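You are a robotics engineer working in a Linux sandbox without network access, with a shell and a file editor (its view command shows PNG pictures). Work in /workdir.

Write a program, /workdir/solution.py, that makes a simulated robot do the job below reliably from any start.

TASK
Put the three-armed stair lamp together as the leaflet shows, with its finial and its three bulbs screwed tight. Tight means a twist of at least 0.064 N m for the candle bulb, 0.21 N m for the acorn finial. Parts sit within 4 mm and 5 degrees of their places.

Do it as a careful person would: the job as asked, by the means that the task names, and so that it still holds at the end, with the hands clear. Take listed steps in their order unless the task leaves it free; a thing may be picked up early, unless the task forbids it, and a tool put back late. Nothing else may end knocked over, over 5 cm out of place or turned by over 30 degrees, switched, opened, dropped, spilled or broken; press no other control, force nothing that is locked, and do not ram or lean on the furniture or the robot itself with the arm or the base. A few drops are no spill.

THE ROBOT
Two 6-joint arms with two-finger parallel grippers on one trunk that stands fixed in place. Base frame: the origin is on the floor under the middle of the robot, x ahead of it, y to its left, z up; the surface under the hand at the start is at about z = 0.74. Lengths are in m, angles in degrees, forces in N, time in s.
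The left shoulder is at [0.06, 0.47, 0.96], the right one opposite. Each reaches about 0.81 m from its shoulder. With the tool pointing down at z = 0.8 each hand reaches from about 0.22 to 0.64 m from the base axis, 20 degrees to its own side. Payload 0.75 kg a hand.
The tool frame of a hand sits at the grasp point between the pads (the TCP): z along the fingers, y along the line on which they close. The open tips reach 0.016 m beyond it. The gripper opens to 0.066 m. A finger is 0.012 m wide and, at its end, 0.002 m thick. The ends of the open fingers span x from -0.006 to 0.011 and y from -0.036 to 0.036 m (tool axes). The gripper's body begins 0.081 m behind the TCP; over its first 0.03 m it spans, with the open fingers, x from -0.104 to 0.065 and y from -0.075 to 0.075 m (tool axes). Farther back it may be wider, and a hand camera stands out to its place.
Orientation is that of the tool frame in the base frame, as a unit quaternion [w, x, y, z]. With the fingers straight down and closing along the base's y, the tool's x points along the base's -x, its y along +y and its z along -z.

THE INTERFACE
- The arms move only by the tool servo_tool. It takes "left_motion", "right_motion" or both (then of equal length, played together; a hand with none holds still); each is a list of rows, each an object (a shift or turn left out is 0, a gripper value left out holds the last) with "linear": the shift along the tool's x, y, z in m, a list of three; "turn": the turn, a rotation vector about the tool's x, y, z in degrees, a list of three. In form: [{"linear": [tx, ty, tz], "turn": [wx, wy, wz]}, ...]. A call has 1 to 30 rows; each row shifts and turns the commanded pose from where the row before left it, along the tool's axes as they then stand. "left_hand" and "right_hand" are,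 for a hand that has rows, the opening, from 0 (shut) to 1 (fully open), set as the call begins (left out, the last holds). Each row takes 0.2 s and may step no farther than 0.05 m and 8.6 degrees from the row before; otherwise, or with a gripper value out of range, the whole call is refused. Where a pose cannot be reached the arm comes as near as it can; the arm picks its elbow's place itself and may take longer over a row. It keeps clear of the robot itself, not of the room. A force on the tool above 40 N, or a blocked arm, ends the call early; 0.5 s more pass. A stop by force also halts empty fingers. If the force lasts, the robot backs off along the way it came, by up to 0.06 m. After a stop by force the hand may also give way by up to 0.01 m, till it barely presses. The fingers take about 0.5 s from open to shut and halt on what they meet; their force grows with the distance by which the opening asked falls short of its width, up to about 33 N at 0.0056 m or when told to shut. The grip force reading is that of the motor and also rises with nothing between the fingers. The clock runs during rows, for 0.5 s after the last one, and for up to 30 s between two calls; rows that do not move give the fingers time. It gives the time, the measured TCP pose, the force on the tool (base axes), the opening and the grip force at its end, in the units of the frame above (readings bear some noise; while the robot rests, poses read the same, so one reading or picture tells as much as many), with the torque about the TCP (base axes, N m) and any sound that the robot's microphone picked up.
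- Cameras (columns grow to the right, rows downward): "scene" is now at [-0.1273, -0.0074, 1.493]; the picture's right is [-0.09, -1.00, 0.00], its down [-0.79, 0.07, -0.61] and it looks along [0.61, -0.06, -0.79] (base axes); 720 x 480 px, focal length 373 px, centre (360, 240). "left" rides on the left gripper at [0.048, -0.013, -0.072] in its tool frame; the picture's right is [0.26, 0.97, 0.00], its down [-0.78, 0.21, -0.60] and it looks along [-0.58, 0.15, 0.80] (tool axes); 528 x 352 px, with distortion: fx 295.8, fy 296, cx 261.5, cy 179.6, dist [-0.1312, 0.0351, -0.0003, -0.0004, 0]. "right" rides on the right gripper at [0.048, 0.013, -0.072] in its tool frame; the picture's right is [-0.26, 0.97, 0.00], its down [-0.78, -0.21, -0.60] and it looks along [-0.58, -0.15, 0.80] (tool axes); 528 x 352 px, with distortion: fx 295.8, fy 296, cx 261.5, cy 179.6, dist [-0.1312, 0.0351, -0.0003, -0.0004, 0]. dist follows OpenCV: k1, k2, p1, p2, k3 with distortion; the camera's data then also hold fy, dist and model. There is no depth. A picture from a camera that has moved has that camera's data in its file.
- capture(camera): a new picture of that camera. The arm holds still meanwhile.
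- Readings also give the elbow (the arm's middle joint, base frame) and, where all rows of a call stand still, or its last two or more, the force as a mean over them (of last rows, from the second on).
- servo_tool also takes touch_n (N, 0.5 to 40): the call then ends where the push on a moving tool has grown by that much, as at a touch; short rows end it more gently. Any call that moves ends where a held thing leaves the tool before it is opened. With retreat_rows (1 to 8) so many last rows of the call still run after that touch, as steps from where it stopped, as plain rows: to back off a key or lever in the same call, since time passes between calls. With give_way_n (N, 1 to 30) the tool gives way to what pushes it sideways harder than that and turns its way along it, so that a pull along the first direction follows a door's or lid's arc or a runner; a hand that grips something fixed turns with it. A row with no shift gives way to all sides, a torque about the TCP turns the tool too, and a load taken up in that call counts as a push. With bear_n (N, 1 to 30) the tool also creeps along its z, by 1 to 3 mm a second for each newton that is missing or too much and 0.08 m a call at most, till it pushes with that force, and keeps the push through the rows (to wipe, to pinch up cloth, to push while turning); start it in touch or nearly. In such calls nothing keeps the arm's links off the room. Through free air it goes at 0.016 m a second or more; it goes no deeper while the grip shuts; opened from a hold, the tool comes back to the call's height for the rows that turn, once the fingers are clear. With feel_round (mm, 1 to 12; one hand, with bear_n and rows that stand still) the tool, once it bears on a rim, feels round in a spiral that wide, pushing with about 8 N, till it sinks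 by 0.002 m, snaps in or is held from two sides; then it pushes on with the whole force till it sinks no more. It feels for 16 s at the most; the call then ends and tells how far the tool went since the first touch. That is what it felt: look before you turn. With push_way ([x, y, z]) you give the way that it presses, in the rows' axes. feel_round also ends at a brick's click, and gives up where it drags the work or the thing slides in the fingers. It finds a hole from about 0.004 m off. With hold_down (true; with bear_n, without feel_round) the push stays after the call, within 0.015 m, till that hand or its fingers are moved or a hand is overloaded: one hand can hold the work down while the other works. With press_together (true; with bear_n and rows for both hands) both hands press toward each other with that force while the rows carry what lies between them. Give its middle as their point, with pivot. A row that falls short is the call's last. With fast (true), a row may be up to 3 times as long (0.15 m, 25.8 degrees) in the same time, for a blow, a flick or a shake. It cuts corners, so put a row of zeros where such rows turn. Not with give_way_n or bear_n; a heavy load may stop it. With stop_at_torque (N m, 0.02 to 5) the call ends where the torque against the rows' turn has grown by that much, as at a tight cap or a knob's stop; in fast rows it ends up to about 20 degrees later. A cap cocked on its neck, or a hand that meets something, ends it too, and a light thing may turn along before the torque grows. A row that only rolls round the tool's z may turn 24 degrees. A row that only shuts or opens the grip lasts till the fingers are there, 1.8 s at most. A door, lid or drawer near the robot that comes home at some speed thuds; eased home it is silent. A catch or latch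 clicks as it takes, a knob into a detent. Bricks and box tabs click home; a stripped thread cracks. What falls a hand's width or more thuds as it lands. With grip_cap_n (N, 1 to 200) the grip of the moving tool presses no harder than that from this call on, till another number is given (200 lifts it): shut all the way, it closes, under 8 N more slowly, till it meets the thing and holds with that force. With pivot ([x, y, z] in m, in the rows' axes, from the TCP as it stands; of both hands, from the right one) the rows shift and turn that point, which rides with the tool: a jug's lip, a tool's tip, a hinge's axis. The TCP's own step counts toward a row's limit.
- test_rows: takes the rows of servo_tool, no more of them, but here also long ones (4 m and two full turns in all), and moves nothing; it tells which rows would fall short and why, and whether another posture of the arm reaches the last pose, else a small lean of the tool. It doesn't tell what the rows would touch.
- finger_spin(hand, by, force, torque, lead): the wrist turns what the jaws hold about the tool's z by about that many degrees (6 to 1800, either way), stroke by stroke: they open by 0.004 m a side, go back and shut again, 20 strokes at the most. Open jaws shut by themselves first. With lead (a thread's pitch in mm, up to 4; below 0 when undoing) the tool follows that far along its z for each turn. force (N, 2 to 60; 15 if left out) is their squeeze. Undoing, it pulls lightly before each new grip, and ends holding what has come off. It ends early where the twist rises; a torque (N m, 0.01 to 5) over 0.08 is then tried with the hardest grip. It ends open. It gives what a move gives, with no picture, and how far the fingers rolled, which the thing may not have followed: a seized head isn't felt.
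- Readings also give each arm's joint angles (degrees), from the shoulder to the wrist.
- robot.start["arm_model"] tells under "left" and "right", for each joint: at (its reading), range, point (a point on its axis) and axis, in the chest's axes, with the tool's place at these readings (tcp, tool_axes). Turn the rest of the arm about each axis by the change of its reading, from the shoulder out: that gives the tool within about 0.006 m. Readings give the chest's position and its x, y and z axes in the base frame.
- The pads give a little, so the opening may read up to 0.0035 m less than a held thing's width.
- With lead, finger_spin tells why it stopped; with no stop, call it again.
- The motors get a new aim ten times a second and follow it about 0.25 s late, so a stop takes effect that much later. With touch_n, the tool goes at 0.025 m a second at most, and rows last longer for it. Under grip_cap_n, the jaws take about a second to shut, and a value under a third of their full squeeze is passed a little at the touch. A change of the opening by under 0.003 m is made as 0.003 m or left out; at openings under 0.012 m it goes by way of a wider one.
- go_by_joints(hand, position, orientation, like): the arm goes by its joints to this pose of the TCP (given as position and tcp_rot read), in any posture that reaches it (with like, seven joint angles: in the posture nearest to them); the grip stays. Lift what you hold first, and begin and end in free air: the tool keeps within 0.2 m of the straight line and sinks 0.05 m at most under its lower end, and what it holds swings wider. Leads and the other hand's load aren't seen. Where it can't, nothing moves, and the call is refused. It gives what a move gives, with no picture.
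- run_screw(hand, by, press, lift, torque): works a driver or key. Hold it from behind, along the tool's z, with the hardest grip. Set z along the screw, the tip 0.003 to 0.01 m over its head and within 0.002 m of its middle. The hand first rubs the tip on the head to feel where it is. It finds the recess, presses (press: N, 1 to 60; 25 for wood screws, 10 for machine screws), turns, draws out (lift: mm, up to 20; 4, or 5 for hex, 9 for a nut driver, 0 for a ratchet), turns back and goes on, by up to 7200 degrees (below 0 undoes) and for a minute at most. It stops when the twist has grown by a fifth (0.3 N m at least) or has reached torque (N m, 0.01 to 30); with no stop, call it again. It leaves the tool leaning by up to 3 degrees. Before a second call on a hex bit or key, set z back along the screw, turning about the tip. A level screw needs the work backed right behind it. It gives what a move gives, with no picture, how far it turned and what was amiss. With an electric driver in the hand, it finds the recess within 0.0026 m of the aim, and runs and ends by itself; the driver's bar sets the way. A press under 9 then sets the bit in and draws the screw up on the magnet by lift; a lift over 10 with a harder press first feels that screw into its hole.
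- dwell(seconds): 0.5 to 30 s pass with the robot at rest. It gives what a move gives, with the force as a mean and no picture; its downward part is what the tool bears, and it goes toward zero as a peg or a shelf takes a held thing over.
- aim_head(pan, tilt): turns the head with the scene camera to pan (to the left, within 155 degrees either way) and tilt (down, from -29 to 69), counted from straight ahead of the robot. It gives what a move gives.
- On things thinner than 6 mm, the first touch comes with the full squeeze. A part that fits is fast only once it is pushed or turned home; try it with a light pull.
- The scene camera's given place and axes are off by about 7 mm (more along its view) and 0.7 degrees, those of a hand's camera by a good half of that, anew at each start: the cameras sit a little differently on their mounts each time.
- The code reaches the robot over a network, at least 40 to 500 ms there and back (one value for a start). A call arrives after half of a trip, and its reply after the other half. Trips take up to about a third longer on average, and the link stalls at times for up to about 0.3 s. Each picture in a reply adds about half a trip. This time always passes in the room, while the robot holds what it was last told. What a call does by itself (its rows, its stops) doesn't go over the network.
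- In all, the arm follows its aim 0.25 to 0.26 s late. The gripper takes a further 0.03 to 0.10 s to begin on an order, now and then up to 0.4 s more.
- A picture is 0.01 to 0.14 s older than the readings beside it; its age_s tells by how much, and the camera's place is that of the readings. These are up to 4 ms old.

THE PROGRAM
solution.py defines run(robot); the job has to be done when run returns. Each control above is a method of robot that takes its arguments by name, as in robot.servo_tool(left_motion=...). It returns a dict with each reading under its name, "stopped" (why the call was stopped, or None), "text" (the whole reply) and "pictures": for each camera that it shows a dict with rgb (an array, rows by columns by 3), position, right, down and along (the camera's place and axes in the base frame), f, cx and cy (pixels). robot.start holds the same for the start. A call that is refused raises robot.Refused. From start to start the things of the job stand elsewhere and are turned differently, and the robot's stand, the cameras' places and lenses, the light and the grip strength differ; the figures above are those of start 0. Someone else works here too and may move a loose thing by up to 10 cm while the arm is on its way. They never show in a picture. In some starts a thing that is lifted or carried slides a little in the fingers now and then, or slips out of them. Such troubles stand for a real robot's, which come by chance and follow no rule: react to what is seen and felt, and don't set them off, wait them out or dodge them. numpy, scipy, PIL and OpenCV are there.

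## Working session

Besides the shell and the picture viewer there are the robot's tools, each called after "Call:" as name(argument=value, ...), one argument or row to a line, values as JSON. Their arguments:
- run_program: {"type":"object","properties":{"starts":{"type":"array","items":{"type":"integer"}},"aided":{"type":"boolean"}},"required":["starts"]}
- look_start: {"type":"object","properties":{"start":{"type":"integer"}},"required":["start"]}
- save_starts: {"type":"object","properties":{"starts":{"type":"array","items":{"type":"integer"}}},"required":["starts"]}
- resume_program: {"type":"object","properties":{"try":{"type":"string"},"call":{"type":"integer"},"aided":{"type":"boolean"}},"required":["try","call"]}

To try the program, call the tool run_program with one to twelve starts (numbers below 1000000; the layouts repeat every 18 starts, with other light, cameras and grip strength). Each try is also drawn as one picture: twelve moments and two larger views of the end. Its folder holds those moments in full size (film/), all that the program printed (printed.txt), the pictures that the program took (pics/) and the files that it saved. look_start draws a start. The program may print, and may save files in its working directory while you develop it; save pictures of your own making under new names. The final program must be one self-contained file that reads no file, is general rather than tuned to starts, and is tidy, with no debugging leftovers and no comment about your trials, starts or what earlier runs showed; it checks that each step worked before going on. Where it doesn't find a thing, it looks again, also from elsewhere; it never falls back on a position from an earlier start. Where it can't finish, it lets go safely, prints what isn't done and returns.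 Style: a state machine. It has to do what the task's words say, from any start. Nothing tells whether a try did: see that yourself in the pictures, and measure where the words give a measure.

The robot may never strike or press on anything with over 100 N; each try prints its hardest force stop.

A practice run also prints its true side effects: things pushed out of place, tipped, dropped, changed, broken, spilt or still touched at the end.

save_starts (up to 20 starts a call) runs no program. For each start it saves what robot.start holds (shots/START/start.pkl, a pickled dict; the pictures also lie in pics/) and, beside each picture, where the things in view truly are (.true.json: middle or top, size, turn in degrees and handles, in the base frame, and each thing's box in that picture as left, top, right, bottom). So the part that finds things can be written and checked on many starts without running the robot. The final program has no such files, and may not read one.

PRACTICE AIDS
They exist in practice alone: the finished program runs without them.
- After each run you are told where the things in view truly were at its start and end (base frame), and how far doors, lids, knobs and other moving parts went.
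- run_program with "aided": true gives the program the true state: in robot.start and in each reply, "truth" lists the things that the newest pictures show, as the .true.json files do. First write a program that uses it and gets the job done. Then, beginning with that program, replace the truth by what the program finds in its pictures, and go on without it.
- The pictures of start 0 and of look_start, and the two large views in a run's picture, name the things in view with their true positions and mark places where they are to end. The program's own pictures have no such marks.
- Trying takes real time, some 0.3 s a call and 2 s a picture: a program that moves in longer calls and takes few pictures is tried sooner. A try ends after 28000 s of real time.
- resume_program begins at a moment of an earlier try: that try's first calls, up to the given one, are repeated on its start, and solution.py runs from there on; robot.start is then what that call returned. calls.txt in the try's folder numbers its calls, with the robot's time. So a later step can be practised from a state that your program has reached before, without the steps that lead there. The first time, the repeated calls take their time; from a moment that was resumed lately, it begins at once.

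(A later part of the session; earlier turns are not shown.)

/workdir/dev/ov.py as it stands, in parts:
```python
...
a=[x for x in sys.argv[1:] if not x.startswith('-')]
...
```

Call:
run_program(
  starts=[42,43,45,46,47,54],
  aided=true,
)

```text
start 42: the program ran to its end; ended at 3063 s after 2042 calls; force stops 0; side effects: none; picture: runs/018_start42/film.png
truly, at the start (base frame, m): lamp foot middle [0.492, -0.005, 0.834], turned -99.0 degrees; lamp arm middle [0.416, 0.457, 0.759], turned -101.0 degrees; fluted shade middle [0.58, -0.196, 0.78], turned 145.0 degrees; lamp arm middle [0.585, 0.418, 0.771], turned 168.0 degrees; fluted shade middle [0.339, -0.21, 0.78], turned -61.0 degrees; lamp arm middle [0.514, 0.215, 0.785], turned 2.0 degrees; fluted shade middle [0.478, -0.452, 0.78], turned -169.0 degrees; hub cover middle [0.365, 0.249, 0.754], turned -149.0 degrees; turned column middle [0.307, 0.388, 0.77], turned 160.0 degrees; candle bulb middle [0.323, -0.365, 0.753], turned 103.0 degrees; candle bulb middle [0.534, -0.321, 0.753], turned -10.0 degrees; candle bulb middle [0.334, -0.037, 0.753], turned -89.0 degrees; acorn finial middle [0.331, 0.1, 0.754], turned 144.0 degrees; bulb holder middle [0.44, -0.25, 0.75], turned -90.0 degrees; arm holder middle [0.506, 0.295, 0.757], turned -88.0 degrees; leaflet middle [0.693, 0.131, 0.873], turned -89.0 degrees
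truly, at the end (base frame, m): lamp foot middle [0.327, 0.09, 0.834], turned -110.0 degrees; lamp arm middle [0.364, -0.076, 0.759], turned 86.0 degrees; fluted shade middle [0.58, -0.196, 0.78], turned 145.0 degrees; lamp arm middle [0.27, 0.043, 0.824], turned -140.0 degrees; fluted shade middle [0.339, -0.21, 0.78], turned -61.0 degrees; lamp arm middle [0.314, 0.163, 0.824], turned 100.0 degrees; fluted shade middle [0.478, -0.452, 0.78], turned -169.0 degrees; hub cover middle [0.312, 0.498, 0.754], turned -114.0 degrees; turned column middle [0.307, 0.388, 0.77], turned 160.0 degrees; candle bulb middle [0.323, -0.365, 0.753], turned 103.0 degrees; candle bulb middle [0.534, -0.321, 0.753], turned -10.0 degrees; candle bulb middle [0.345, -0.46, 0.753], turned -68.0 degrees; acorn finial middle [0.298, 0.32, 0.754], turned 0.0 degrees; bulb holder middle [0.44, -0.25, 0.75], turned -90.0 degrees; arm holder middle [0.505, 0.295, 0.757], turned -89.0 degrees
Setback: the finial is not where it was.
Setback: the arm does not find its way in.
Setback: the arm does not find its way in.
Setback: the arm does not find its way in.
Setback: the arm does not find its way in.
Setback: the arm does not find its way in.
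Setback: the arm cannot be set down as it is held.
Setback: the arm cannot be set down as it is held.
Not done: shade, shade, shade, arm, cover, bulb, bulb, bulb, column, finial.

start 43: the program ran to its end; ended at 181 s after 115 calls; force stops 0; side effects: none; picture: runs/018_start43/film.png
truly, at the start (base frame, m): lamp foot middle [0.515, 0.154, 0.834], turned -9.0 degrees; lamp arm middle [0.63, 0.538, 0.771], turned -162.0 degrees; fluted shade middle [0.572, -0.051, 0.78], turned -132.0 degrees; lamp arm middle [0.412, 0.298, 0.771], turned 23.0 degrees; fluted shade middle [0.556, -0.307, 0.78], turned -179.0 degrees; lamp arm middle [0.473, 0.57, 0.771], turned -31.0 degrees; fluted shade middle [0.404, -0.154, 0.78], turned 168.0 degrees; hub cover middle [0.377, 0.146, 0.754], turned 89.0 degrees; turned column middle [0.401, 0.421, 0.77], turned -34.0 degrees; candle bulb middle [0.412, -0.071, 0.753], turned -103.0 degrees; candle bulb middle [0.433, 0.015, 0.753], turned -66.0 degrees; candle bulb middle [0.356, 0.025, 0.753], turned 70.0 degrees; acorn finial middle [0.494, 0.02, 0.754], turned -180.0 degrees; bulb holder middle [0.49, -0.15, 0.75], turned -90.0 degrees; arm holder middle [0.538, 0.396, 0.757], turned -91.0 degrees; leaflet middle [0.737, 0.207, 0.873], turned -87.0 degrees
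truly, at the end (base frame, m): lamp foot middle [0.515, 0.154, 0.834], turned -9.0 degrees; lamp arm middle [0.63, 0.538, 0.771], turned -162.0 degrees; fluted shade middle [0.572, -0.051, 0.78], turned -132.0 degrees; lamp arm middle [0.412, 0.298, 0.771], turned 23.0 degrees; fluted shade middle [0.556, -0.307, 0.78], turned -179.0 degrees; lamp arm middle [0.473, 0.57, 0.771], turned -31.0 degrees; fluted shade middle [0.404, -0.154, 0.78], turned 168.0 degrees; hub cover middle [0.375, -0.291, 0.754], turned -167.0 degrees; turned column middle [0.401, 0.421, 0.77], turned -34.0 degrees; candle bulb middle [0.412, -0.071, 0.753], turned -103.0 degrees; candle bulb middle [0.433, 0.015, 0.753], turned -66.0 degrees; candle bulb middle [0.356, 0.025, 0.753], turned 70.0 degrees; acorn finial middle [0.494, 0.02, 0.754], turned -180.0 degrees; arm holder middle [0.538, 0.396, 0.757], turned -91.0 degrees
Setback: there is no way to move the arm.
Setback: there is no way to move the arm.
Setback: there is no way to move the arm.
Setback: there is no way to move the arm.
Setback: there is no way to move the arm.
Setback: there is no way to move the arm.
Setback: there is no way to move the arm.
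Setback: there is no way to move the arm.
Not done: shade, shade, shade, arm, arm, arm, cover, bulb, bulb, bulb, column, finial.

start 45: the program ran to its end; ended at 435 s after 312 calls; force stops 0; side effects: lamp arm0 on the floor; picture: runs/018_start45/film.png
truly, at the start (base frame, m): lamp foot middle [0.498, 0.066, 0.834], turned -100.0 degrees; lamp arm middle [0.444, 0.505, 0.771], turned 42.0 degrees; fluted shade middle [0.526, -0.126, 0.78], turned 11.0 degrees; lamp arm middle [0.47, 0.339, 0.785], turned -16.0 degrees; fluted shade middle [0.422, -0.416, 0.78], turned -81.0 degrees; lamp arm middle [0.448, 0.262, 0.785], turned -16.0 degrees; fluted shade middle [0.691, -0.336, 0.78], turned -44.0 degrees; hub cover middle [0.33, 0.017, 0.754], turned -82.0 degrees; turned column middle [0.608, 0.377, 0.77], turned -19.0 degrees; candle bulb middle [0.631, -0.231, 0.753], turned -69.0 degrees; candle bulb middle [0.376, -0.093, 0.753], turned 72.0 degrees; candle bulb middle [0.522, -0.332, 0.753], turned 49.0 degrees; acorn finial middle [0.314, -0.211, 0.754], turned 9.0 degrees; bulb holder middle [0.44, -0.25, 0.75], turned -90.0 degrees; arm holder middle [0.465, 0.34, 0.757], turned -106.0 degrees; leaflet middle [0.704, 0.03, 0.873], turned -90.0 degrees
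truly, at the end (base frame, m): lamp foot middle [0.334, 0.089, 0.834], turned -95.0 degrees; fluted shade middle [0.574, -0.1, 0.78], turned 10.0 degrees; lamp arm middle [0.47, 0.339, 0.785], turned -16.0 degrees; fluted shade middle [0.422, -0.416, 0.78], turned -81.0 degrees; lamp arm middle [0.448, 0.262, 0.785], turned -16.0 degrees; fluted shade middle [0.691, -0.336, 0.78], turned -44.0 degrees; hub cover middle [0.528, -0.2, 0.754], turned -112.0 degrees; turned column middle [0.608, 0.377, 0.77], turned -19.0 degrees; candle bulb middle [0.631, -0.231, 0.753], turned -69.0 degrees; candle bulb middle [0.376, -0.093, 0.753], turned 72.0 degrees; candle bulb middle [0.522, -0.332, 0.753], turned 49.0 degrees; acorn finial middle [0.314, -0.211, 0.754], turned 9.0 degrees; arm holder middle [0.465, 0.34, 0.757], turned -106.0 degrees; bulb holder middle [0.44, -0.25, 0.75], turned -90.0 degrees
Setback: the right hand has run into something.
Setback: the foot is not where it was.
Setback: the arm is nowhere to be seen.
Not done: shade, shade, shade, arm, arm, arm, cover, bulb, bulb, bulb, column, finial.

start 46: the program ran to its end; ended at 193 s after 129 calls; force stops 0; side effects: none; picture: runs/018_start46/film.png
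truly, at the start (base frame, m): lamp foot middle [0.51, 0.002, 0.834], turned 15.0 degrees; lamp arm middle [0.613, 0.447, 0.771], turned 81.0 degrees; fluted shade middle [0.64, -0.414, 0.78], turned 10.0 degrees; lamp arm middle [0.548, 0.281, 0.779], turned -3.0 degrees; fluted shade middle [0.598, -0.155, 0.78], turned 125.0 degrees; lamp arm middle [0.379, 0.46, 0.771], turned -2.0 degrees; fluted shade middle [0.715, -0.272, 0.78], turned -140.0 degrees; hub cover middle [0.397, 0.161, 0.754], turned 4.0 degrees; turned column middle [0.594, 0.137, 0.77], turned 32.0 degrees; candle bulb middle [0.481, -0.384, 0.753], turned -81.0 degrees; candle bulb middle [0.599, -0.316, 0.753], turned 67.0 degrees; candle bulb middle [0.412, -0.248, 0.753], turned -130.0 degrees; acorn finial middle [0.386, 0.032, 0.754], turned -123.0 degrees; bulb holder middle [0.49, -0.25, 0.75], turned -90.0 degrees; arm holder middle [0.511, 0.338, 0.757], turned -90.0 degrees
truly, at the end (base frame, m): lamp foot middle [0.51, 0.002, 0.834], turned 15.0 degrees; lamp arm middle [0.613, 0.447, 0.771], turned 81.0 degrees; fluted shade middle [0.64, -0.414, 0.78], turned 10.0 degrees; lamp arm middle [0.548, 0.281, 0.779], turned -3.0 degrees; fluted shade middle [0.6, -0.108, 0.78], turned 126.0 degrees; lamp arm middle [0.379, 0.46, 0.771], turned -2.0 degrees; fluted shade middle [0.715, -0.272, 0.78], turned -140.0 degrees; hub cover middle [0.397, 0.161, 0.754], turned 4.0 degrees; turned column middle [0.594, 0.137, 0.77], turned 32.0 degrees; candle bulb middle [0.481, -0.384, 0.753], turned -81.0 degrees; candle bulb middle [0.599, -0.316, 0.753], turned 67.0 degrees; candle bulb middle [0.412, -0.248, 0.753], turned -130.0 degrees; acorn finial middle [0.386, 0.032, 0.754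], turned -123.0 degrees; arm holder middle [0.511, 0.338, 0.757], turned -90.0 degrees; bulb holder middle [0.49, -0.25, 0.75], turned -90.0 degrees
Setback: the shade is nowhere to be seen.
Not done: shade, shade, shade, arm, arm, arm, cover, bulb, bulb, bulb, column, finial.

start 47: the program ran to its end; ended at 1376 s after 734 calls; force stops 0; side effects: none; picture: runs/018_start47/film.png
truly, at the start (base frame, m): lamp foot middle [0.413, 0.089, 0.834], turned 88.0 degrees; lamp arm middle [0.495, 0.467, 0.763], turned -72.0 degrees; fluted shade middle [0.358, -0.08, 0.78], turned 3.0 degrees; lamp arm middle [0.507, 0.318, 0.785], turned -1.0 degrees; fluted shade middle [0.554, -0.215, 0.78], turned 153.0 degrees; lamp arm middle [0.505, 0.238, 0.785], turned -1.0 degrees; fluted shade middle [0.348, -0.42, 0.78], turned 53.0 degrees; hub cover middle [0.353, 0.274, 0.754], turned -93.0 degrees; turned column middle [0.294, 0.093, 0.77], turned -70.0 degrees; candle bulb middle [0.484, -0.02, 0.753], turned -102.0 degrees; candle bulb middle [0.457, -0.069, 0.753], turned 138.0 degrees; candle bulb middle [0.735, -0.26, 0.753], turned 132.0 degrees; acorn finial middle [0.355, -0.202, 0.754], turned 28.0 degrees; bulb holder middle [0.44, -0.25, 0.75], turned -90.0 degrees; arm holder middle [0.501, 0.318, 0.757], turned -91.0 degrees; leaflet middle [0.688, 0.058, 0.873], turned -90.0 degrees
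truly, at the end (base frame, m): lamp foot middle [0.327, 0.061, 0.834], turned 76.0 degrees; lamp arm middle [0.349, -0.01, 0.825], turned -74.0 degrees; fluted shade middle [0.313, -0.289, 0.78], turned -11.0 degrees; lamp arm middle [0.378, 0.115, 0.825], turned 46.0 degrees; fluted shade middle [0.554, -0.215, 0.78], turned 153.0 degrees; lamp arm middle [0.255, 0.078, 0.825], turned 167.0 degrees; fluted shade middle [0.348, -0.42, 0.78], turned 53.0 degrees; hub cover middle [0.328, 0.061, 0.842], turned -125.0 degrees; turned column middle [0.327, 0.062, 0.886], turned -75.0 degrees; candle bulb middle [0.221, 0.086, 0.881], turned -144.0 degrees; candle bulb middle [0.402, 0.14, 0.879], turned -54.0 degrees; candle bulb middle [0.735, -0.26, 0.753], turned 132.0 degrees; acorn finial middle [0.327, 0.061, 0.935], turned 122.0 degrees; arm holder middle [0.5, 0.319, 0.757], turned -92.0 degrees; bulb holder middle [0.44, -0.25, 0.75], turned -90.0 degrees
Setback: the arm does not find its way in.
Setback: there is no way to move the bulb.
Setback: there is no way to move the bulb.
Setback: there is no way to move the bulb.
Setback: there is no way to move the bulb.
Setback: there is no way to move the bulb.
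Setback: there is no way to move the bulb.
Setback: there is no way to move the bulb.
Not done: shade, shade, shade, bulb.

start 54: the program ran to its end; ended at 2418 s after 989 calls; force stops 0; side effects: none; picture: runs/018_start54/film.png
truly, at the start (base frame, m): lamp foot middle [0.487, 0.046, 0.834], turned 165.0 degrees; lamp arm middle [0.449, 0.46, 0.771], turned -177.0 degrees; fluted shade middle [0.613, -0.27, 0.78], turned 29.0 degrees; lamp arm middle [0.494, 0.286, 0.785], turned 1.0 degrees; fluted shade middle [0.708, -0.379, 0.78], turned -138.0 degrees; lamp arm middle [0.606, 0.316, 0.771], turned 85.0 degrees; fluted shade middle [0.451, -0.441, 0.78], turned 42.0 degrees; hub cover middle [0.334, 0.236, 0.754], turned -26.0 degrees; turned column middle [0.288, 0.383, 0.77], turned -8.0 degrees; candle bulb middle [0.349, 0.032, 0.753], turned -142.0 degrees; candle bulb middle [0.326, -0.117, 0.753], turned -102.0 degrees; candle bulb middle [0.331, -0.273, 0.753], turned -106.0 degrees; acorn finial middle [0.316, -0.209, 0.754], turned -31.0 degrees; arm holder middle [0.489, 0.286, 0.757], turned -89.0 degrees; bulb holder middle [0.44, -0.25, 0.75], turned -90.0 degrees; leaflet middle [0.704, 0.03, 0.873], turned -90.0 degrees
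truly, at the end (base frame, m): lamp foot middle [0.336, 0.073, 0.834], turned 167.0 degrees; lamp arm middle [0.319, 0.001, 0.824], turned -103.0 degrees; fluted shade middle [0.311, -0.034, 0.865], turned -125.0 degrees; lamp arm middle [0.407, 0.093, 0.824], turned 15.0 degrees; fluted shade middle [0.44, 0.102, 0.865], turned -106.0 degrees; lamp arm middle [0.282, 0.124, 0.824], turned 136.0 degrees; fluted shade middle [0.256, 0.148, 0.865], turned -91.0 degrees; hub cover middle [0.336, 0.073, 0.842], turned -37.0 degrees; turned column middle [0.336, 0.073, 0.886], turned 159.0 degrees; candle bulb middle [0.256, 0.148, 0.881], turned -163.0 degrees; candle bulb middle [0.311, -0.033, 0.885], turned -41.0 degrees; candle bulb middle [0.441, 0.103, 0.881], turned -76.0 degrees; acorn finial middle [0.336, 0.073, 0.935], turned 116.0 degrees; arm holder middle [0.489, 0.286, 0.757], turned -89.0 degrees; bulb holder middle [0.44, -0.25, 0.75], turned -90.0 degrees
Setback: the left hand was stopped: stopped in row 4 (left hand): the held thing left the tool; the commanded pose is now the measured one.
Setback: the left hand has run into something.
Setback: the finial could not be turned: the grip shut on nothing.
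Setback: the shade does not sit in its place.
Setback: the shade does not sit in its place.
The lamp is together.
```

```bash
cd /workdir; python3 dev/lg.py 018_start54 | grep -E "TROUBLE|spin|pushed|STATE (take|fasten|review)|released|take |now" | cut -c1-230
```

```text
51 STATE take
51 take cover 10 left pitch 0.0 yaw 315.0 cost 0.0 [ 41.95  24.71 117.48  -3.59  37.99  -2.46]
78 released True None 0.1 [([0.349, 0.323, 0.754], -9.0, 0, [0.74, 0.768])]
79 STATE take
79 take bulb 11 right pitch 82.5 yaw 0.0 cost 1.16 [58.56 61.79 45.81  4.   72.27 85.33]
114 released True None 86.13 [([0.524, -0.139, 0.753], 171.0, 86, [0.733, 0.773])]
115 STATE take
115 take foot 3 left pitch 30.0 yaw 315.0 cost 0.35 [ 49.26  39.23  76.9  -18.96  36.09  30.1 ]
134 TROUBLE the left hand was stopped: stopped in row 4 (left hand): the held thing left the tool; the commanded pose is now the measured one
140 STATE take
140 take foot 3 left pitch 30.0 yaw 15.0 cost 0.76 [ 59.39  46.98  62.27 -35.17  72.98 100.79]
159 released True None 0.02 [([0.341, 0.07, 0.834], 167.0, 0, [0.74, 0.928])]
159 STATE take
159 take arm 9 left pitch 25.0 yaw 180.0 cost 0.4 [ 13.62  56.86  54.95  23.47  66.87 -91.15]
224 released True [ 2.58  1.04 12.89] 0.87 [([0.287, 0.121, 0.832], 137.0, 3, [0.795, 0.868])]
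225 STATE fasten
225 take arm 9 left pitch 10.0 yaw 180.0 cost 0.35 [57.71 25.65 95.88 -6.78 48.91 17.53]
231 TROUBLE the left hand has run into something
234 STATE fasten
234 take arm 9 left pitch 15.0 yaw 180.0 cost 0.74 [ 58.3   23.24 100.81  -9.24  41.67  20.03]
244 pushed [ 2.95 -2.59  1.06] [-3.5  3.7 12.6] [([0.287, 0.121, 0.831], 137.0, 3, [0.795, 0.868])]
250 STATE take
250 take arm 8 left pitch 25.0 yaw 180.0 cost 0.99 [  22.44   45.97   74.48    6.19   86.24 -158.64]
285 released False [2.04 0.67 8.69] 1.34 [([0.412, 0.092, 0.824], 17.0, 2, [0.789, 0.858])]
289 STATE fasten
289 take arm 8 left pitch 10.0 yaw 180.0 cost 0.47 [  50.29   38.36   73.3     6.18   73.03 -114.89]
299 pushed [ 0.83 -1.28  0.38] [-1.2  3.4 15.5] [([0.412, 0.092, 0.824], 17.0, 2, [0.789, 0.858])]
305 STATE take
305 take arm 7 left pitch 20.0 yaw 180.0 cost 1.41 [  3.39  26.02 115.24 -11.04  19.04  14.02]
355 released True [-0.52 -0.26 14.3 ] 2.04 [([0.324, -0.002, 0.833], -103.0, 4, [0.795, 0.871])]
356 STATE fasten
356 take arm 7 right pitch 15.0 yaw 180.0 cost 0.45 [ 60.45  44.6   62.83   5.    58.33 -22.75]
372 pushed [2.02 2.97 0.97] [-1.4 -3.2  9.6] [([0.324, -0.002, 0.833], -103.0, 4, [0.795, 0.871])]
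378 STATE take
378 take cover 10 left pitch 0.0 yaw 315.0 cost 0.0 [ 28.5   20.31 125.82  -3.64  34.18  -0.2 ]
423 released True [ 0.3  -0.8   1.17] 0.53 [([0.342, 0.07, 0.842], -35.0, 0, [0.828, 0.856])]
424 STATE fasten
424 STATE take
424 take column 14 left pitch 0.0 yaw 330.0 cost 0.0 [ 22.69   7.36 142.94  -3.78  29.85  -6.59]
497 released True [-1.17  0.5   2.43] 0.38 [([0.341, 0.07, 0.886], -35.0, 0, [0.856, 0.916])]
498 STATE fasten
498 STATE take
498 take finial 15 right pitch 60.0 yaw 0.0 cost 1.17 [ 31.22  34.14 108.7   31.61  55.46  36.64]
528 released True [-1.91  0.18  9.29] 0.34 [([0.341, 0.07, 0.943], -177.0, 0, [0.924, 0.962])]
529 STATE fasten
529 take finial 15 left pitch 0.0 yaw 285.0 cost 0.0 [56.18 28.67 70.01 -3.55 81.57 -0.79]
543 spin 360.0 4 None 1.0 [56.23 29.76 70.68 -3.68 80.44 -7.12] [-0.51 -0.29  8.37] 65.9
545 now [-0.2   0.27  7.23] [([0.341, 0.07, 0.941], -173.0, 0, [0.922, 0.96])]
548 spin 360.0 6 None 2.0 [  55.85   29.19   72.46   -2.57   79.04 -109.88] [ 2.05 -0.95 11.41] 65.1
550 now [0.27 0.21 6.17] [([0.341, 0.07, 0.94], -164.0, 0, [0.921, 0.959])]
554 spin 360.0 6 None 3.0 [  56.05   29.05   71.98   -3.44   78.79 -105.8 ] [1.23 1.25 6.56] 65.9
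556 now [ 0.33 -0.25  4.98] [([0.342, 0.07, 0.939], -162.0, 0, [0.92, 0.958])]
559 spin 222.0 4 None 3.62 [  56.18   29.9    72.05   -3.61   78.14 -175.09] [ 1.03  2.43 13.54] 65.9
561 now [ 0.03 -0.43  3.93] [([0.342, 0.07, 0.938], -22.0, 0, [0.919, 0.957])]
565 spin 360.0 4 None 4.62 [  56.27   28.57   75.38   -3.9    74.27 -123.52] [ 1.36 -0.11 17.71] 65.5
567 now [-0.03 -0.26  2.94] [([0.342, 0.07, 0.938], 144.0, 0, [0.919, 0.957])]
571 spin 327.0 4 None 5.52 [  56.31   29.78   71.91   -4.09   78.81 -164.78] [0.91 0.37 9.55] 65.9
573 now [ 0.09 -0.36  1.89] [([0.342, 0.07, 0.936], -174.0, 0, [0.917, 0.955])]
577 spin 360.0 4 None 6.52 [55.96 28.44 72.82 -3.14 77.79 17.04] [ 0.95 -0.15  1.61] 65.7
579 now [ 0.01 -0.35  0.68] [([0.342, 0.07, 0.935], 180.0, 0, [0.916, 0.954])]
582 spin 123.0 2 the grip shut on nothing 6.87 [  55.12   31.88   67.28   -4.13   81.37 -130.68] [-13.83   7.81   2.78] 0.0
582 TROUBLE the finial could not be turned: the grip shut on nothing
585 STATE fasten
585 take finial 15 left pitch 0.0 yaw 270.0 cost 0.01 [ 56.16  28.97  71.05  -3.52  80.23 -15.81]
594 spin 66.0 3 the twist at the wrist rose to the torque asked for 7.05 [ 55.98  29.16  71.81  -3.7   81.   -88.64] [5.59 1.62 2.25] 43.7
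596 STATE take
596 take bulb 11 right pitch -52.5 yaw 180.0 cost 2.3 [ 24.46  50.22  77.    44.51  45.39 -97.64]
629 released True [ 0.15 -0.89  1.25] 0.7 [([0.256, 0.148, 0.887], -123.0, 0, [0.85, 0.924])]
630 STATE fasten
630 take bulb 11 left pitch 0.0 yaw 165.0 cost 0.0 [ 60.71  12.25 106.54  -4.98  61.45   3.95]
643 spin 360.0 4 None 1.0 [ 60.61  13.2  106.89  -4.24  61.6    4.84] [ 1.33 -1.34  2.16] 38.6
645 now [ 0.03  1.05 -0.29] [([0.255, 0.146, 0.884], -120.0, 0, [0.847, 0.921])]
648 spin 360.0 4 None 2.0 [ 59.19  13.44 107.38  -2.28  60.99   4.16] [4.69 2.99 6.46] 39.5
650 now [ 1.4  -3.07 -3.12] [([0.257, 0.149, 0.882], -119.0, 0, [0.845, 0.919])]
653 spin 44.0 2 the twist at the wrist rose to the torque asked for 2.12 [ 59.25  13.46 105.74  -2.28  62.38  18.4 ] [-0.94 -1.05 -0.96] 39.3
655 STATE take
655 take bulb 12 right pitch -60.0 yaw 180.0 cost 1.92 [ 52.26  25.71 126.92 -46.71  37.89 127.15]
689 released True [ 0.07 -0.87  4.04] 0.4 [([0.439, 0.106, 0.887], -97.0, 0, [0.85, 0.924])]
690 STATE fasten
690 take bulb 12 left pitch 0.0 yaw 300.0 cost 0.0 [45.24 39.47 61.91 -3.82 78.93  3.67]
701 spin 360.0 5 None 1.0 [  45.36   40.81   62.1    -3.92   78.91 -113.09] [ 2.19 -0.5   7.72] 38.0
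703 now [-0.57  0.92  0.21] [([0.439, 0.106, 0.884], -95.0, 0, [0.847, 0.921])]
707 spin 339.0 6 the twist at the wrist rose to the torque asked for 1.94 [  46.22   40.66   64.9    -5.79   73.81 -105.1 ] [ 2.04  5.   21.76] 65.9
709 STATE take
709 take bulb 13 right pitch 90.0 yaw 0.0 cost 0.8 [ 51.54  34.96 100.39   2.25  41.37 -30.3 ]
736 released True None 86.01 [([0.316, -0.2, 0.753], -98.0, 86, [0.733, 0.773])]
737 STATE take
737 take bulb 13 right pitch -45.0 yaw 180.0 cost 2.31 [  33.88   47.53   86.78   22.49   81.67 -159.41]
766 released True [ 3.57 -0.54 -1.3 ] 0.87 [([0.312, -0.033, 0.887], 180.0, 0, [0.85, 0.924])]
767 STATE fasten
767 take bulb 13 left pitch 0.0 yaw 45.0 cost 0.04 [61.06 40.71 59.73  4.36 73.2   1.77]
781 spin 220.0 4 the twist at the wrist rose to the torque asked for 0.61 [ 64.37  47.43  52.13  -2.48  77.11 -31.58] [-4.39 -3.43 21.43] 65.9
783 STATE take
783 take shade 6 right pitch -37.5 yaw 0.0 cost 0.47 [ 2.94 48.94 74.46  2.51 93.91 -1.32]
821 released True [ 0.52 -0.83 -0.68] 1.09 [([0.256, 0.148, 0.865], -91.0, 0, [0.825, 0.906])]
822 STATE fasten
822 STATE take
822 take shade 4 right pitch 7.5 yaw 15.0 cost 0.06 [20.01 52.54 54.5  -0.55 65.57  1.25]
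871 released True [-1.28 -1.02 -1.49] 2.72 [([0.31, -0.033, 0.865], 98.0, 0, [0.825, 0.906])]
871 TROUBLE the shade does not sit in its place
872 STATE take
872 take shade 5 right pitch -52.5 yaw 240.0 cost 1.53 [-5.13 64.35 50.54 60.8  55.46 78.81]
908 released True [-0.19 -0.47 -0.49] 0.67 [([0.44, 0.102, 0.865], -106.0, 0, [0.825, 0.906])]
909 STATE fasten
909 STATE take
909 take shade 4 right pitch 0.0 yaw 300.0 cost 0.08 [60.8  32.09 74.84 -1.12 71.62 52.95]
938 released True [ 1.14 -0.9  -5.75] 2.04 [([0.311, -0.033, 0.865], 132.0, 0, [0.825, 0.906])]
938 TROUBLE the shade does not sit in its place
939 STATE take
939 take shade 4 right pitch -7.5 yaw 75.0 cost 0.17 [  63.4    33.75   72.47   -8.36   74.31 -106.2 ]
974 released True [-1.52 -0.35 -2.09] 0.5 [([0.311, -0.034, 0.865], -125.0, 0, [0.825, 0.906])]
975 STATE fasten
975 STATE review
987 STATE fasten
987 STATE fasten
987 STATE fasten
```

View /workdir/runs/018_start54/film.png

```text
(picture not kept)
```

```bash
cd /workdir && for s in 43 46 45; do echo == $s; python3 dev/lg.py 018_start$s | grep -vE "STATE (choose_job|inspect|sweep)|^[0-9]+   " | cut -c1-200 | awk '!s[$0]++' | head -75 | tail -n +18; done | cut -c1-170 | head -150
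```

```text
== 43
4 STATE calibrate
24 find column 14 0.85 [401.15 425.89 770.25]
26 find arm 8 0.79 [413.8  303.06 771.24]
28 find cover 10 0.96 [378.62 150.29 754.65]
30 find bulb 13 1.01 [358.44  26.85 753.42]
32 find bulb 12 1.06 [435.01  21.24 753.84]
34 find finial 15 0.96 [496.64  24.9  754.71]
38 find foot 3 0.89 [516.75 159.29 834.2 ]
43 find shade 4 0.88 [574.39 -47.28 780.62]
45 find bulb 11 1.07 [412.56 -66.91 753.31]
48 find shade 6 0.78 [ 405.78 -151.14  780.37]
50 find shade 5 0.78 [ 557.19 -304.26  780.94]
55 find arm 7 0.81 [473.58 575.18 771.4 ]
58 find arm 9 0.76 [630.62 543.64 770.42]
58 site [400. 210.] cost 15.07 False ['arm', 'cover']
58 STATE take
58 take cover 10 right pitch 37.5 yaw 45.0 cost 0.58 [ 66.76  61.55  51.9  -21.61  29.25  36.6 ]
70 settled [ 0.38  0.87 -0.22  2.74  2.19  0.2 ]
71 grip 24.3 25.0
73 in hand [0.53 0.36 0.06 1.09 1.33 1.65] sag [ 0.01  2.73  0.06  0.85  0.71 -0.72]
73 STATE set_down
73 put cover on None [ 375. -290.  740.] cost 0.81 [  14.18   38.37  101.18   29.93   66.5  -153.56]
85 STATE let_go
89 released True None 0.48 [([0.375, -0.291, 0.754], -167.0, 0, [0.74, 0.768])]
90 site [400. 210.] cost 12.57 False ['arm']
90 TROUBLE there is no way to move the arm
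90 STATE recover
95 find arm 8 0.77 [414.41 302.89 770.74]
95 site [400. 210.] cost 12.57 False ['arm']
95 TROUBLE there is no way to move the arm
95 STATE recover
98 find arm 8 0.74 [414.3  302.75 770.79]
98 site [400. 210.] cost 12.57 False ['arm']
98 TROUBLE there is no way to move the arm
98 STATE recover
101 find arm 8 0.81 [414.35 302.85 770.95]
101 site [400. 210.] cost 12.57 False ['arm']
101 TROUBLE there is no way to move the arm
101 STATE recover
104 find arm 8 0.8 [414.21 302.42 770.99]
104 site [400. 210.] cost 12.57 False ['arm']
104 TROUBLE there is no way to move the arm
104 STATE recover
107 find arm 8 0.8 [414.32 302.6  770.92]
107 site [400. 210.] cost 12.57 False ['arm']
107 TROUBLE there is no way to move the arm
107 STATE recover
110 find arm 8 0.74 [414.13 302.82 770.98]
110 site [400. 210.] cost 12.57 False ['arm']
110 TROUBLE there is no way to move the arm
110 STATE recover
113 find arm 8 0.8 [414.18 303.18 770.92]
113 site [400. 210.] cost 12.57 False ['arm']
113 TROUBLE there is no way to move the arm
113 STATE recover
== 46
4 STATE calibrate
23 find arm 8 0.77 [385.28 448.99 771.24]
25 find arm 9 0.72 [551.26 267.23 779.22]
27 find cover 10 0.95 [397.28 150.43 754.58]
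29 find finial 15 0.98 [383.6   20.35 754.44]
31 find foot 3 0.89 [508.23 -12.08 834.58]
33 find column 14 0.88 [594.86 120.41 769.29]
36 find arm 7 0.8 [620.67 431.95 770.26]
41 find bulb 13 1.08 [ 469.62 -397.95  754.36]
43 find bulb 11 1.04 [ 403.23 -259.87  754.22]
46 find bulb 12 1.05 [ 589.24 -333.74  753.96]
48 find shade 5 0.76 [ 629.75 -430.62  780.36]
50 find shade 4 0.96 [ 709.41 -290.7   780.59]
52 find shade 6 0.5 [ 601.4  -161.12  769.5 ]
52 find shade 6 0.51 [ 601.36 -161.02  770.15]
54 find shade 6 0.48 [ 606.57 -156.46  769.34]
54 find shade 6 0.47 [ 602.14 -161.26  769.39]
54 STATE survey
58 find shade 6 0.62 [ 627.15 -183.3   769.12]
61 find shade 6 0.41 [ 608.18 -172.72  768.92]
61 find shade 6 0.41 [ 608.13 -172.7   769.  ]
63 find shade 6 0.39 [ 606.63 -165.63  770.52]
63 find shade 6 0.36 [ 606.64 -165.57  770.51]
63 STATE survey
67 find shade 6 0.0 None
70 find shade 6 0.47 [ 605.58 -163.67  769.46]
72 find shade 6 0.47 [ 606.52 -114.4   769.31]
74 find shade 6 -0.02 [ 633.72 -175.65  769.89]
76 find shade 6 0.0 None
78 find shade 6 0.39 [ 604.25 -113.25  769.53]
83 find shade 6 0.0 None
88 find shade 6 0.0 None
93 find shade 6 0.0 None
95 find shade 6 0.0 None
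99 find shade 6 0.0 None
101 find shade 6 0.0 None
106 find shade 6 0.0 None
110 find shade 6 0.0 None
114 find shade 6 0.0 None
117 find shade 6 0.0 None
119 find shade 6 0.0 None
122 find shade 6 0.0 None
125 find shade 6 0.0 None
127 find shade 6 0.0 None
127 TROUBLE the shade is nowhere to be seen
127 STATE recover
== 45
4 find finial 15 0.98 [ 306.18 -211.56  758.68]
4 STATE calibrate
23 find shade 5 0.77 [ 417.34 -418.    780.86]
25 find bulb 12 1.05 [ 517.83 -335.36  753.55]
27 find bulb 13 1.1 [ 625.63 -232.79  753.3 ]
29 find shade 6 0.34 [ 539.69 -110.14  768.81]
29 find shade 6 0.33 [ 539.23 -110.33  768.25]
31 find shade 6 0.34 [ 539.33 -109.77  768.58]
31 find shade 6 0.34 [ 539.52 -109.65  769.02]
31 STATE survey
35 find shade 6 0.65 [ 558.99 -132.82  769.13]
37 find arm 7 0.78 [442.63 506.57 770.14]
39 find arm 8 0.76 [468.45 339.79 784.6 ]
41 find arm 9 0.75 [446.82 262.68 784.81]
43 find foot 3 0.93 [495.88  66.49 834.1 ]
45 find cover 10 0.91 [326.07  18.53 754.9 ]
47 find bulb 11 1.02 [372.34 -94.44 752.84]
52 find finial 15 1.04 [ 310.21 -210.93  754.65]
55 find shade 6 0.35 [ 544.29 -113.18  769.39]
55 find shade 6 0.35 [ 541.02 -114.31  767.1 ]
57 find shade 6 0.41 [ 535.62 -120.02  770.98]
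57 find shade 6 0.43 [ 535.53 -120.05  771.02]
57 STATE survey
61 find shade 6 0.0 None
64 find shade 6 0.35 [ 533.96 -107.11  767.67]
65 TROUBLE the right hand has run into something
65 STATE recover
66 STATE survey
70 find shade 6 0.34 [ 585.06 -106.89  769.33]
73 find shade 6 0.45 [578.53 -89.5  769.6 ]
75 find shade 6 0.34 [578.05 -85.73 770.  ]
77 find shade 6 -0.21 [ 566.78 -132.35  769.63]
79 find shade 6 0.53 [ 690.15 -336.75  779.48]
81 find shade 6 0.0 None
86 find shade 6 0.72 [572.34 -96.91 781.58]
88 find column 14 0.91 [606.22 377.68 769.22]
93 find shade 4 0.96 [ 688.82 -337.23  780.54]
96 find shade 6 0.76 [ 572.05 -100.48  780.08]
96 site [330.  90.] cost 9.8 False ['cover']
96 STATE take
96 take cover 10 right pitch 0.0 yaw 60.0 cost 0.0 [61.37 54.12 58.3   0.35 66.26 -3.38]
105 settled [ 0.23  0.68  0.71 -0.84 -0.59 -0.76]
106 grip 24.1 25.0
108 in hand [ 0.96 -0.14  0.68 -0.05  0.24  0.07] sag [-0.01  1.8   1.02 -0.08 -0.    0.05]
108 STATE set_down
108 put cover on None [ 525. -200.  740.] cost 0.0 [30.21 50.92 64.69 -0.07 64.03 -4.35]
```

```bash
cd /workdir && cat dev/ov.py | head -40; cat dev/det2.py; cat tmp/h1.py; python3 - <<'P'
import cv2,glob,numpy as np
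ims=[]
for r,cs in (('46',(52,54,61)),('45',(29,55,73))):
    for c in cs:
        f=glob.glob(f'runs/018_start{r}/pics/{c:03d}_*.png')+glob.glob(f'runs/018_start{r}/pics/{c:04d}_*.png'); ims.append(cv2.resize(cv2.imread(f[0]),(440,293)))
cv2.imwrite('tmp/a.png',np.vstack([np.hstack(ims[:3]),np.hstack(ims[3:])]))
P
```

```text
# ov.py RUN calls(list expr) [cols] [scale] [-n no overlay]: pictures with believed edges -> tmp/a.png
import sys,pickle,glob,os
sys.path.insert(0,'/workdir/dev'); from mont import mont
for f in sorted(glob.glob('/workdir/src/[a-e]_*.py')): exec(open(f).read())
a=[x for x in sys.argv[1:] if not x.startswith('-')]
d=glob.glob(f'/workdir/runs/*{a[0]}')[-1]; L=pickle.load(open(d+'/log.pkl','rb'))
want=eval(a[1]); cols=int(a[2]) if len(a)>2 else 2; sc=float(a[3]) if len(a)>3 else 1
kinds=catalogue(); looks={n[1]:n for n in L['notes'] if n[0]=='look'}
ims=[];labs=[]
files=dict(zip([i+1 for i,c in enumerate(L['calls']) if c[0]=='capture'],[f for f in sorted(glob.glob(d+'/pics/*.png'),key=lambda f:int(os.path.basename(f).split('_')[0])) if not os.path.basename(f).startswith('000')]))
for c in want:
    if c>len(L['calls']) or L['calls'][c-1][0]!='capture': continue
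    cam=L['calls'][c-1][1]['camera']; p=dict(L['calls'][c-1][2]['pictures'][cam])
    p['rgb']=cv2.imread(files[c])[:,:,::-1]
    im=cv2.resize(np.ascontiguousarray(p['rgb']),None,fx=sc,fy=sc,interpolation=cv2.INTER_CUBIC if sc>1 else cv2.INTER_AREA)
    if c in looks and '-n' not in sys.argv:
        n=looks[c]; v=View(p,n[3],np.array([137.,150,124]))
        for i,name,T,o in n[4]:
            ct=Contour(v,kinds[name].shape,T,[(kinds[m].shape,U) for j,m,U,_ in n[4] if j!=i and norm(U[:3,3]-T[:3,3])<.25],spacing=4)
            col={True:(0,255,0),False:(255,0,0),None:(255,0,255),'-':(0,128,255)}[o]
            for x,y in ct.found: im[min(int((y+.5)*sc),im.shape[0]-1),min(int((x+.5)*sc),im.shape[1]-1)]=col
    if cam!='scene': im=im[::-1,::-1]
    crop=[x for x in sys.argv if x.startswith('-x')]
    if crop: x0,y0,x1,y1=[int(float(t)*sc) for t in crop[0][2:].split(',')]; im=im[y0:y1,x0:x1]
    ims.append(im); labs.append(f'{c} {cam}')
mont(ims,cols,'/workdir/tmp/a.png',1,labs); print(labs)
# det2.py RUN... : scene detection, then the close looks of an x4 run
exec(open('/workdir/dev/det1.py').read().split("if __name__")[0])
ims=[];labs=[]
for n in sys.argv[1:]:
    r=Replay(n); w=World(r); t0=time.time(); r.advance(w); v=w.picture(); w.mask_robot(v); w.find_table(v); s=Search(w,v)
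    for t in w.things: s.find(t,.4)
    print(n,'scene',' '.join(f"{t.kind.name[:4]} {err(t,r.truth)}" for t in w.things)); tr=r.truth
    looks={x[1]:x for x in r.L['notes'] if x[0]=='look'}; views={x[1]:x[2].split() for x in r.L['notes'] if x[0]=='say' and x[2].startswith('view')}
    out=[]
    while (cam:=r.advance(w)):
        h=w.hands[cam=='right']; c=r.at+1
        if c not in views: w.find_fingers(h,w.picture(h)); continue
        i,name,T,_=next(x for x in looks[c][4] if x[0]==int(views[c][-2])); p=apply(T,_k[name].shape.centre)
        t=min(w.all(name),key=lambda t:norm(t.middle-p) if t.known else .1); old=t.middle if t.known else p
        t.known=False; v=w.look(h); s=Search(w,v); q,fit=s.best(t,old,.09 if name=='arm' else .06)
        if q>.3: s.adopt(t,fit)
        out.append(f"{name[:4]} {q:.2f}|{fit.support if fit else 0:.2f}/{err(t,tr)}")
        if q<.7 or '-a' in sys.argv: ims.append(draw(w,v,1)[::-1,::-1]); labs.append(f'{n[-2:]}:{c} {out[-1]}')
        if name=='arm' and t.known:
            U=inv(w.all('arm holder')[0].T)@t.T
            if 0 and abs(abs(U[1,3])-.04)<.02: out.append(f"HOLDER{np.round(U[:3,3]*1e3,1)}{np.round(log(rz(-heading(U[:3,0]))[:3,:3]@U[:3,:3])/DEG,1)}{heading(U[:3,0])/DEG:.0f}")
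    print('   close',' '.join(out),f'{time.time()-t0:.0f}s',flush=True)
if ims: mont(ims[:16],4,f'/workdir/tmp/{"ab"[sys.argv[1][-2:]>"25"]}.png',.9,labs)
import sys,pickle,glob,os
for f in sorted(glob.glob('/workdir/src/[a-e]_*.py')): exec(open(f).read())
np.set_printoptions(precision=1,suppress=True,linewidth=200)
def views(run):
    d=glob.glob(f'/workdir/runs/*{run}')[-1]; L=pickle.load(open(d+'/log.pkl','rb'))
    looks={n[1]:n for n in L['notes'] if n[0]=='look'}
    files=dict(zip([i+1 for i,c in enumerate(L['calls']) if c[0]=='capture'],[f for f in sorted(glob.glob(d+'/pics/*.png'),key=lambda f:int(os.path.basename(f).split('_')[0])) if not os.path.basename(f).startswith('000')]))
    for c,n in looks.items():
        cam=L['calls'][c-1][1]['camera']; p=dict(L['calls'][c-1][2]['pictures'][cam]); p['rgb']=cv2.imread(files[c])[:,:,::-1]
        yield c,cam,View(p,n[3],np.array([137.,150,124])),n,L
if __name__=='__main__':
  for run in ['015_start36','012_start18','012_start20']:
    for c,cam,v,n,L in views(run):
        for i,name,T,o in n[4]:
            if name=='bulb holder' and o is True and cam!='scene':
                g=np.mgrid[-0.11:0.11:0.00025,-0.03:0.03:0.00025].transpose(1,2,0)
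                P=apply(T,np.concatenate([g,np.full(g.shape[:2]+(1,),0.020)],-1).reshape(-1,3))
                px=v.pixels(P).reshape(g.shape).astype(np.float32)
                im=cv2.remap(v.rgb,px,None,cv2.INTER_LINEAR)
                dark=((im.astype(int).sum(2)<200)&(im.astype(int).sum(2)>5)&(im[...,0]>im[...,2]*1.3)).astype(np.uint8)
                k,lab,st,cen=cv2.connectedComponentsWithStats(dark)
                print(run,c,[(np.round(cen[j][::-1]*.25-[110,30],1).tolist(),(st[j,2:4]*.25).tolist()) for j in range(1,k) if 1200<st[j,4]<3500])Traceback (most recent call last):
  File "<stdin>", line 5, in <module>
IndexError: list index out of range
```

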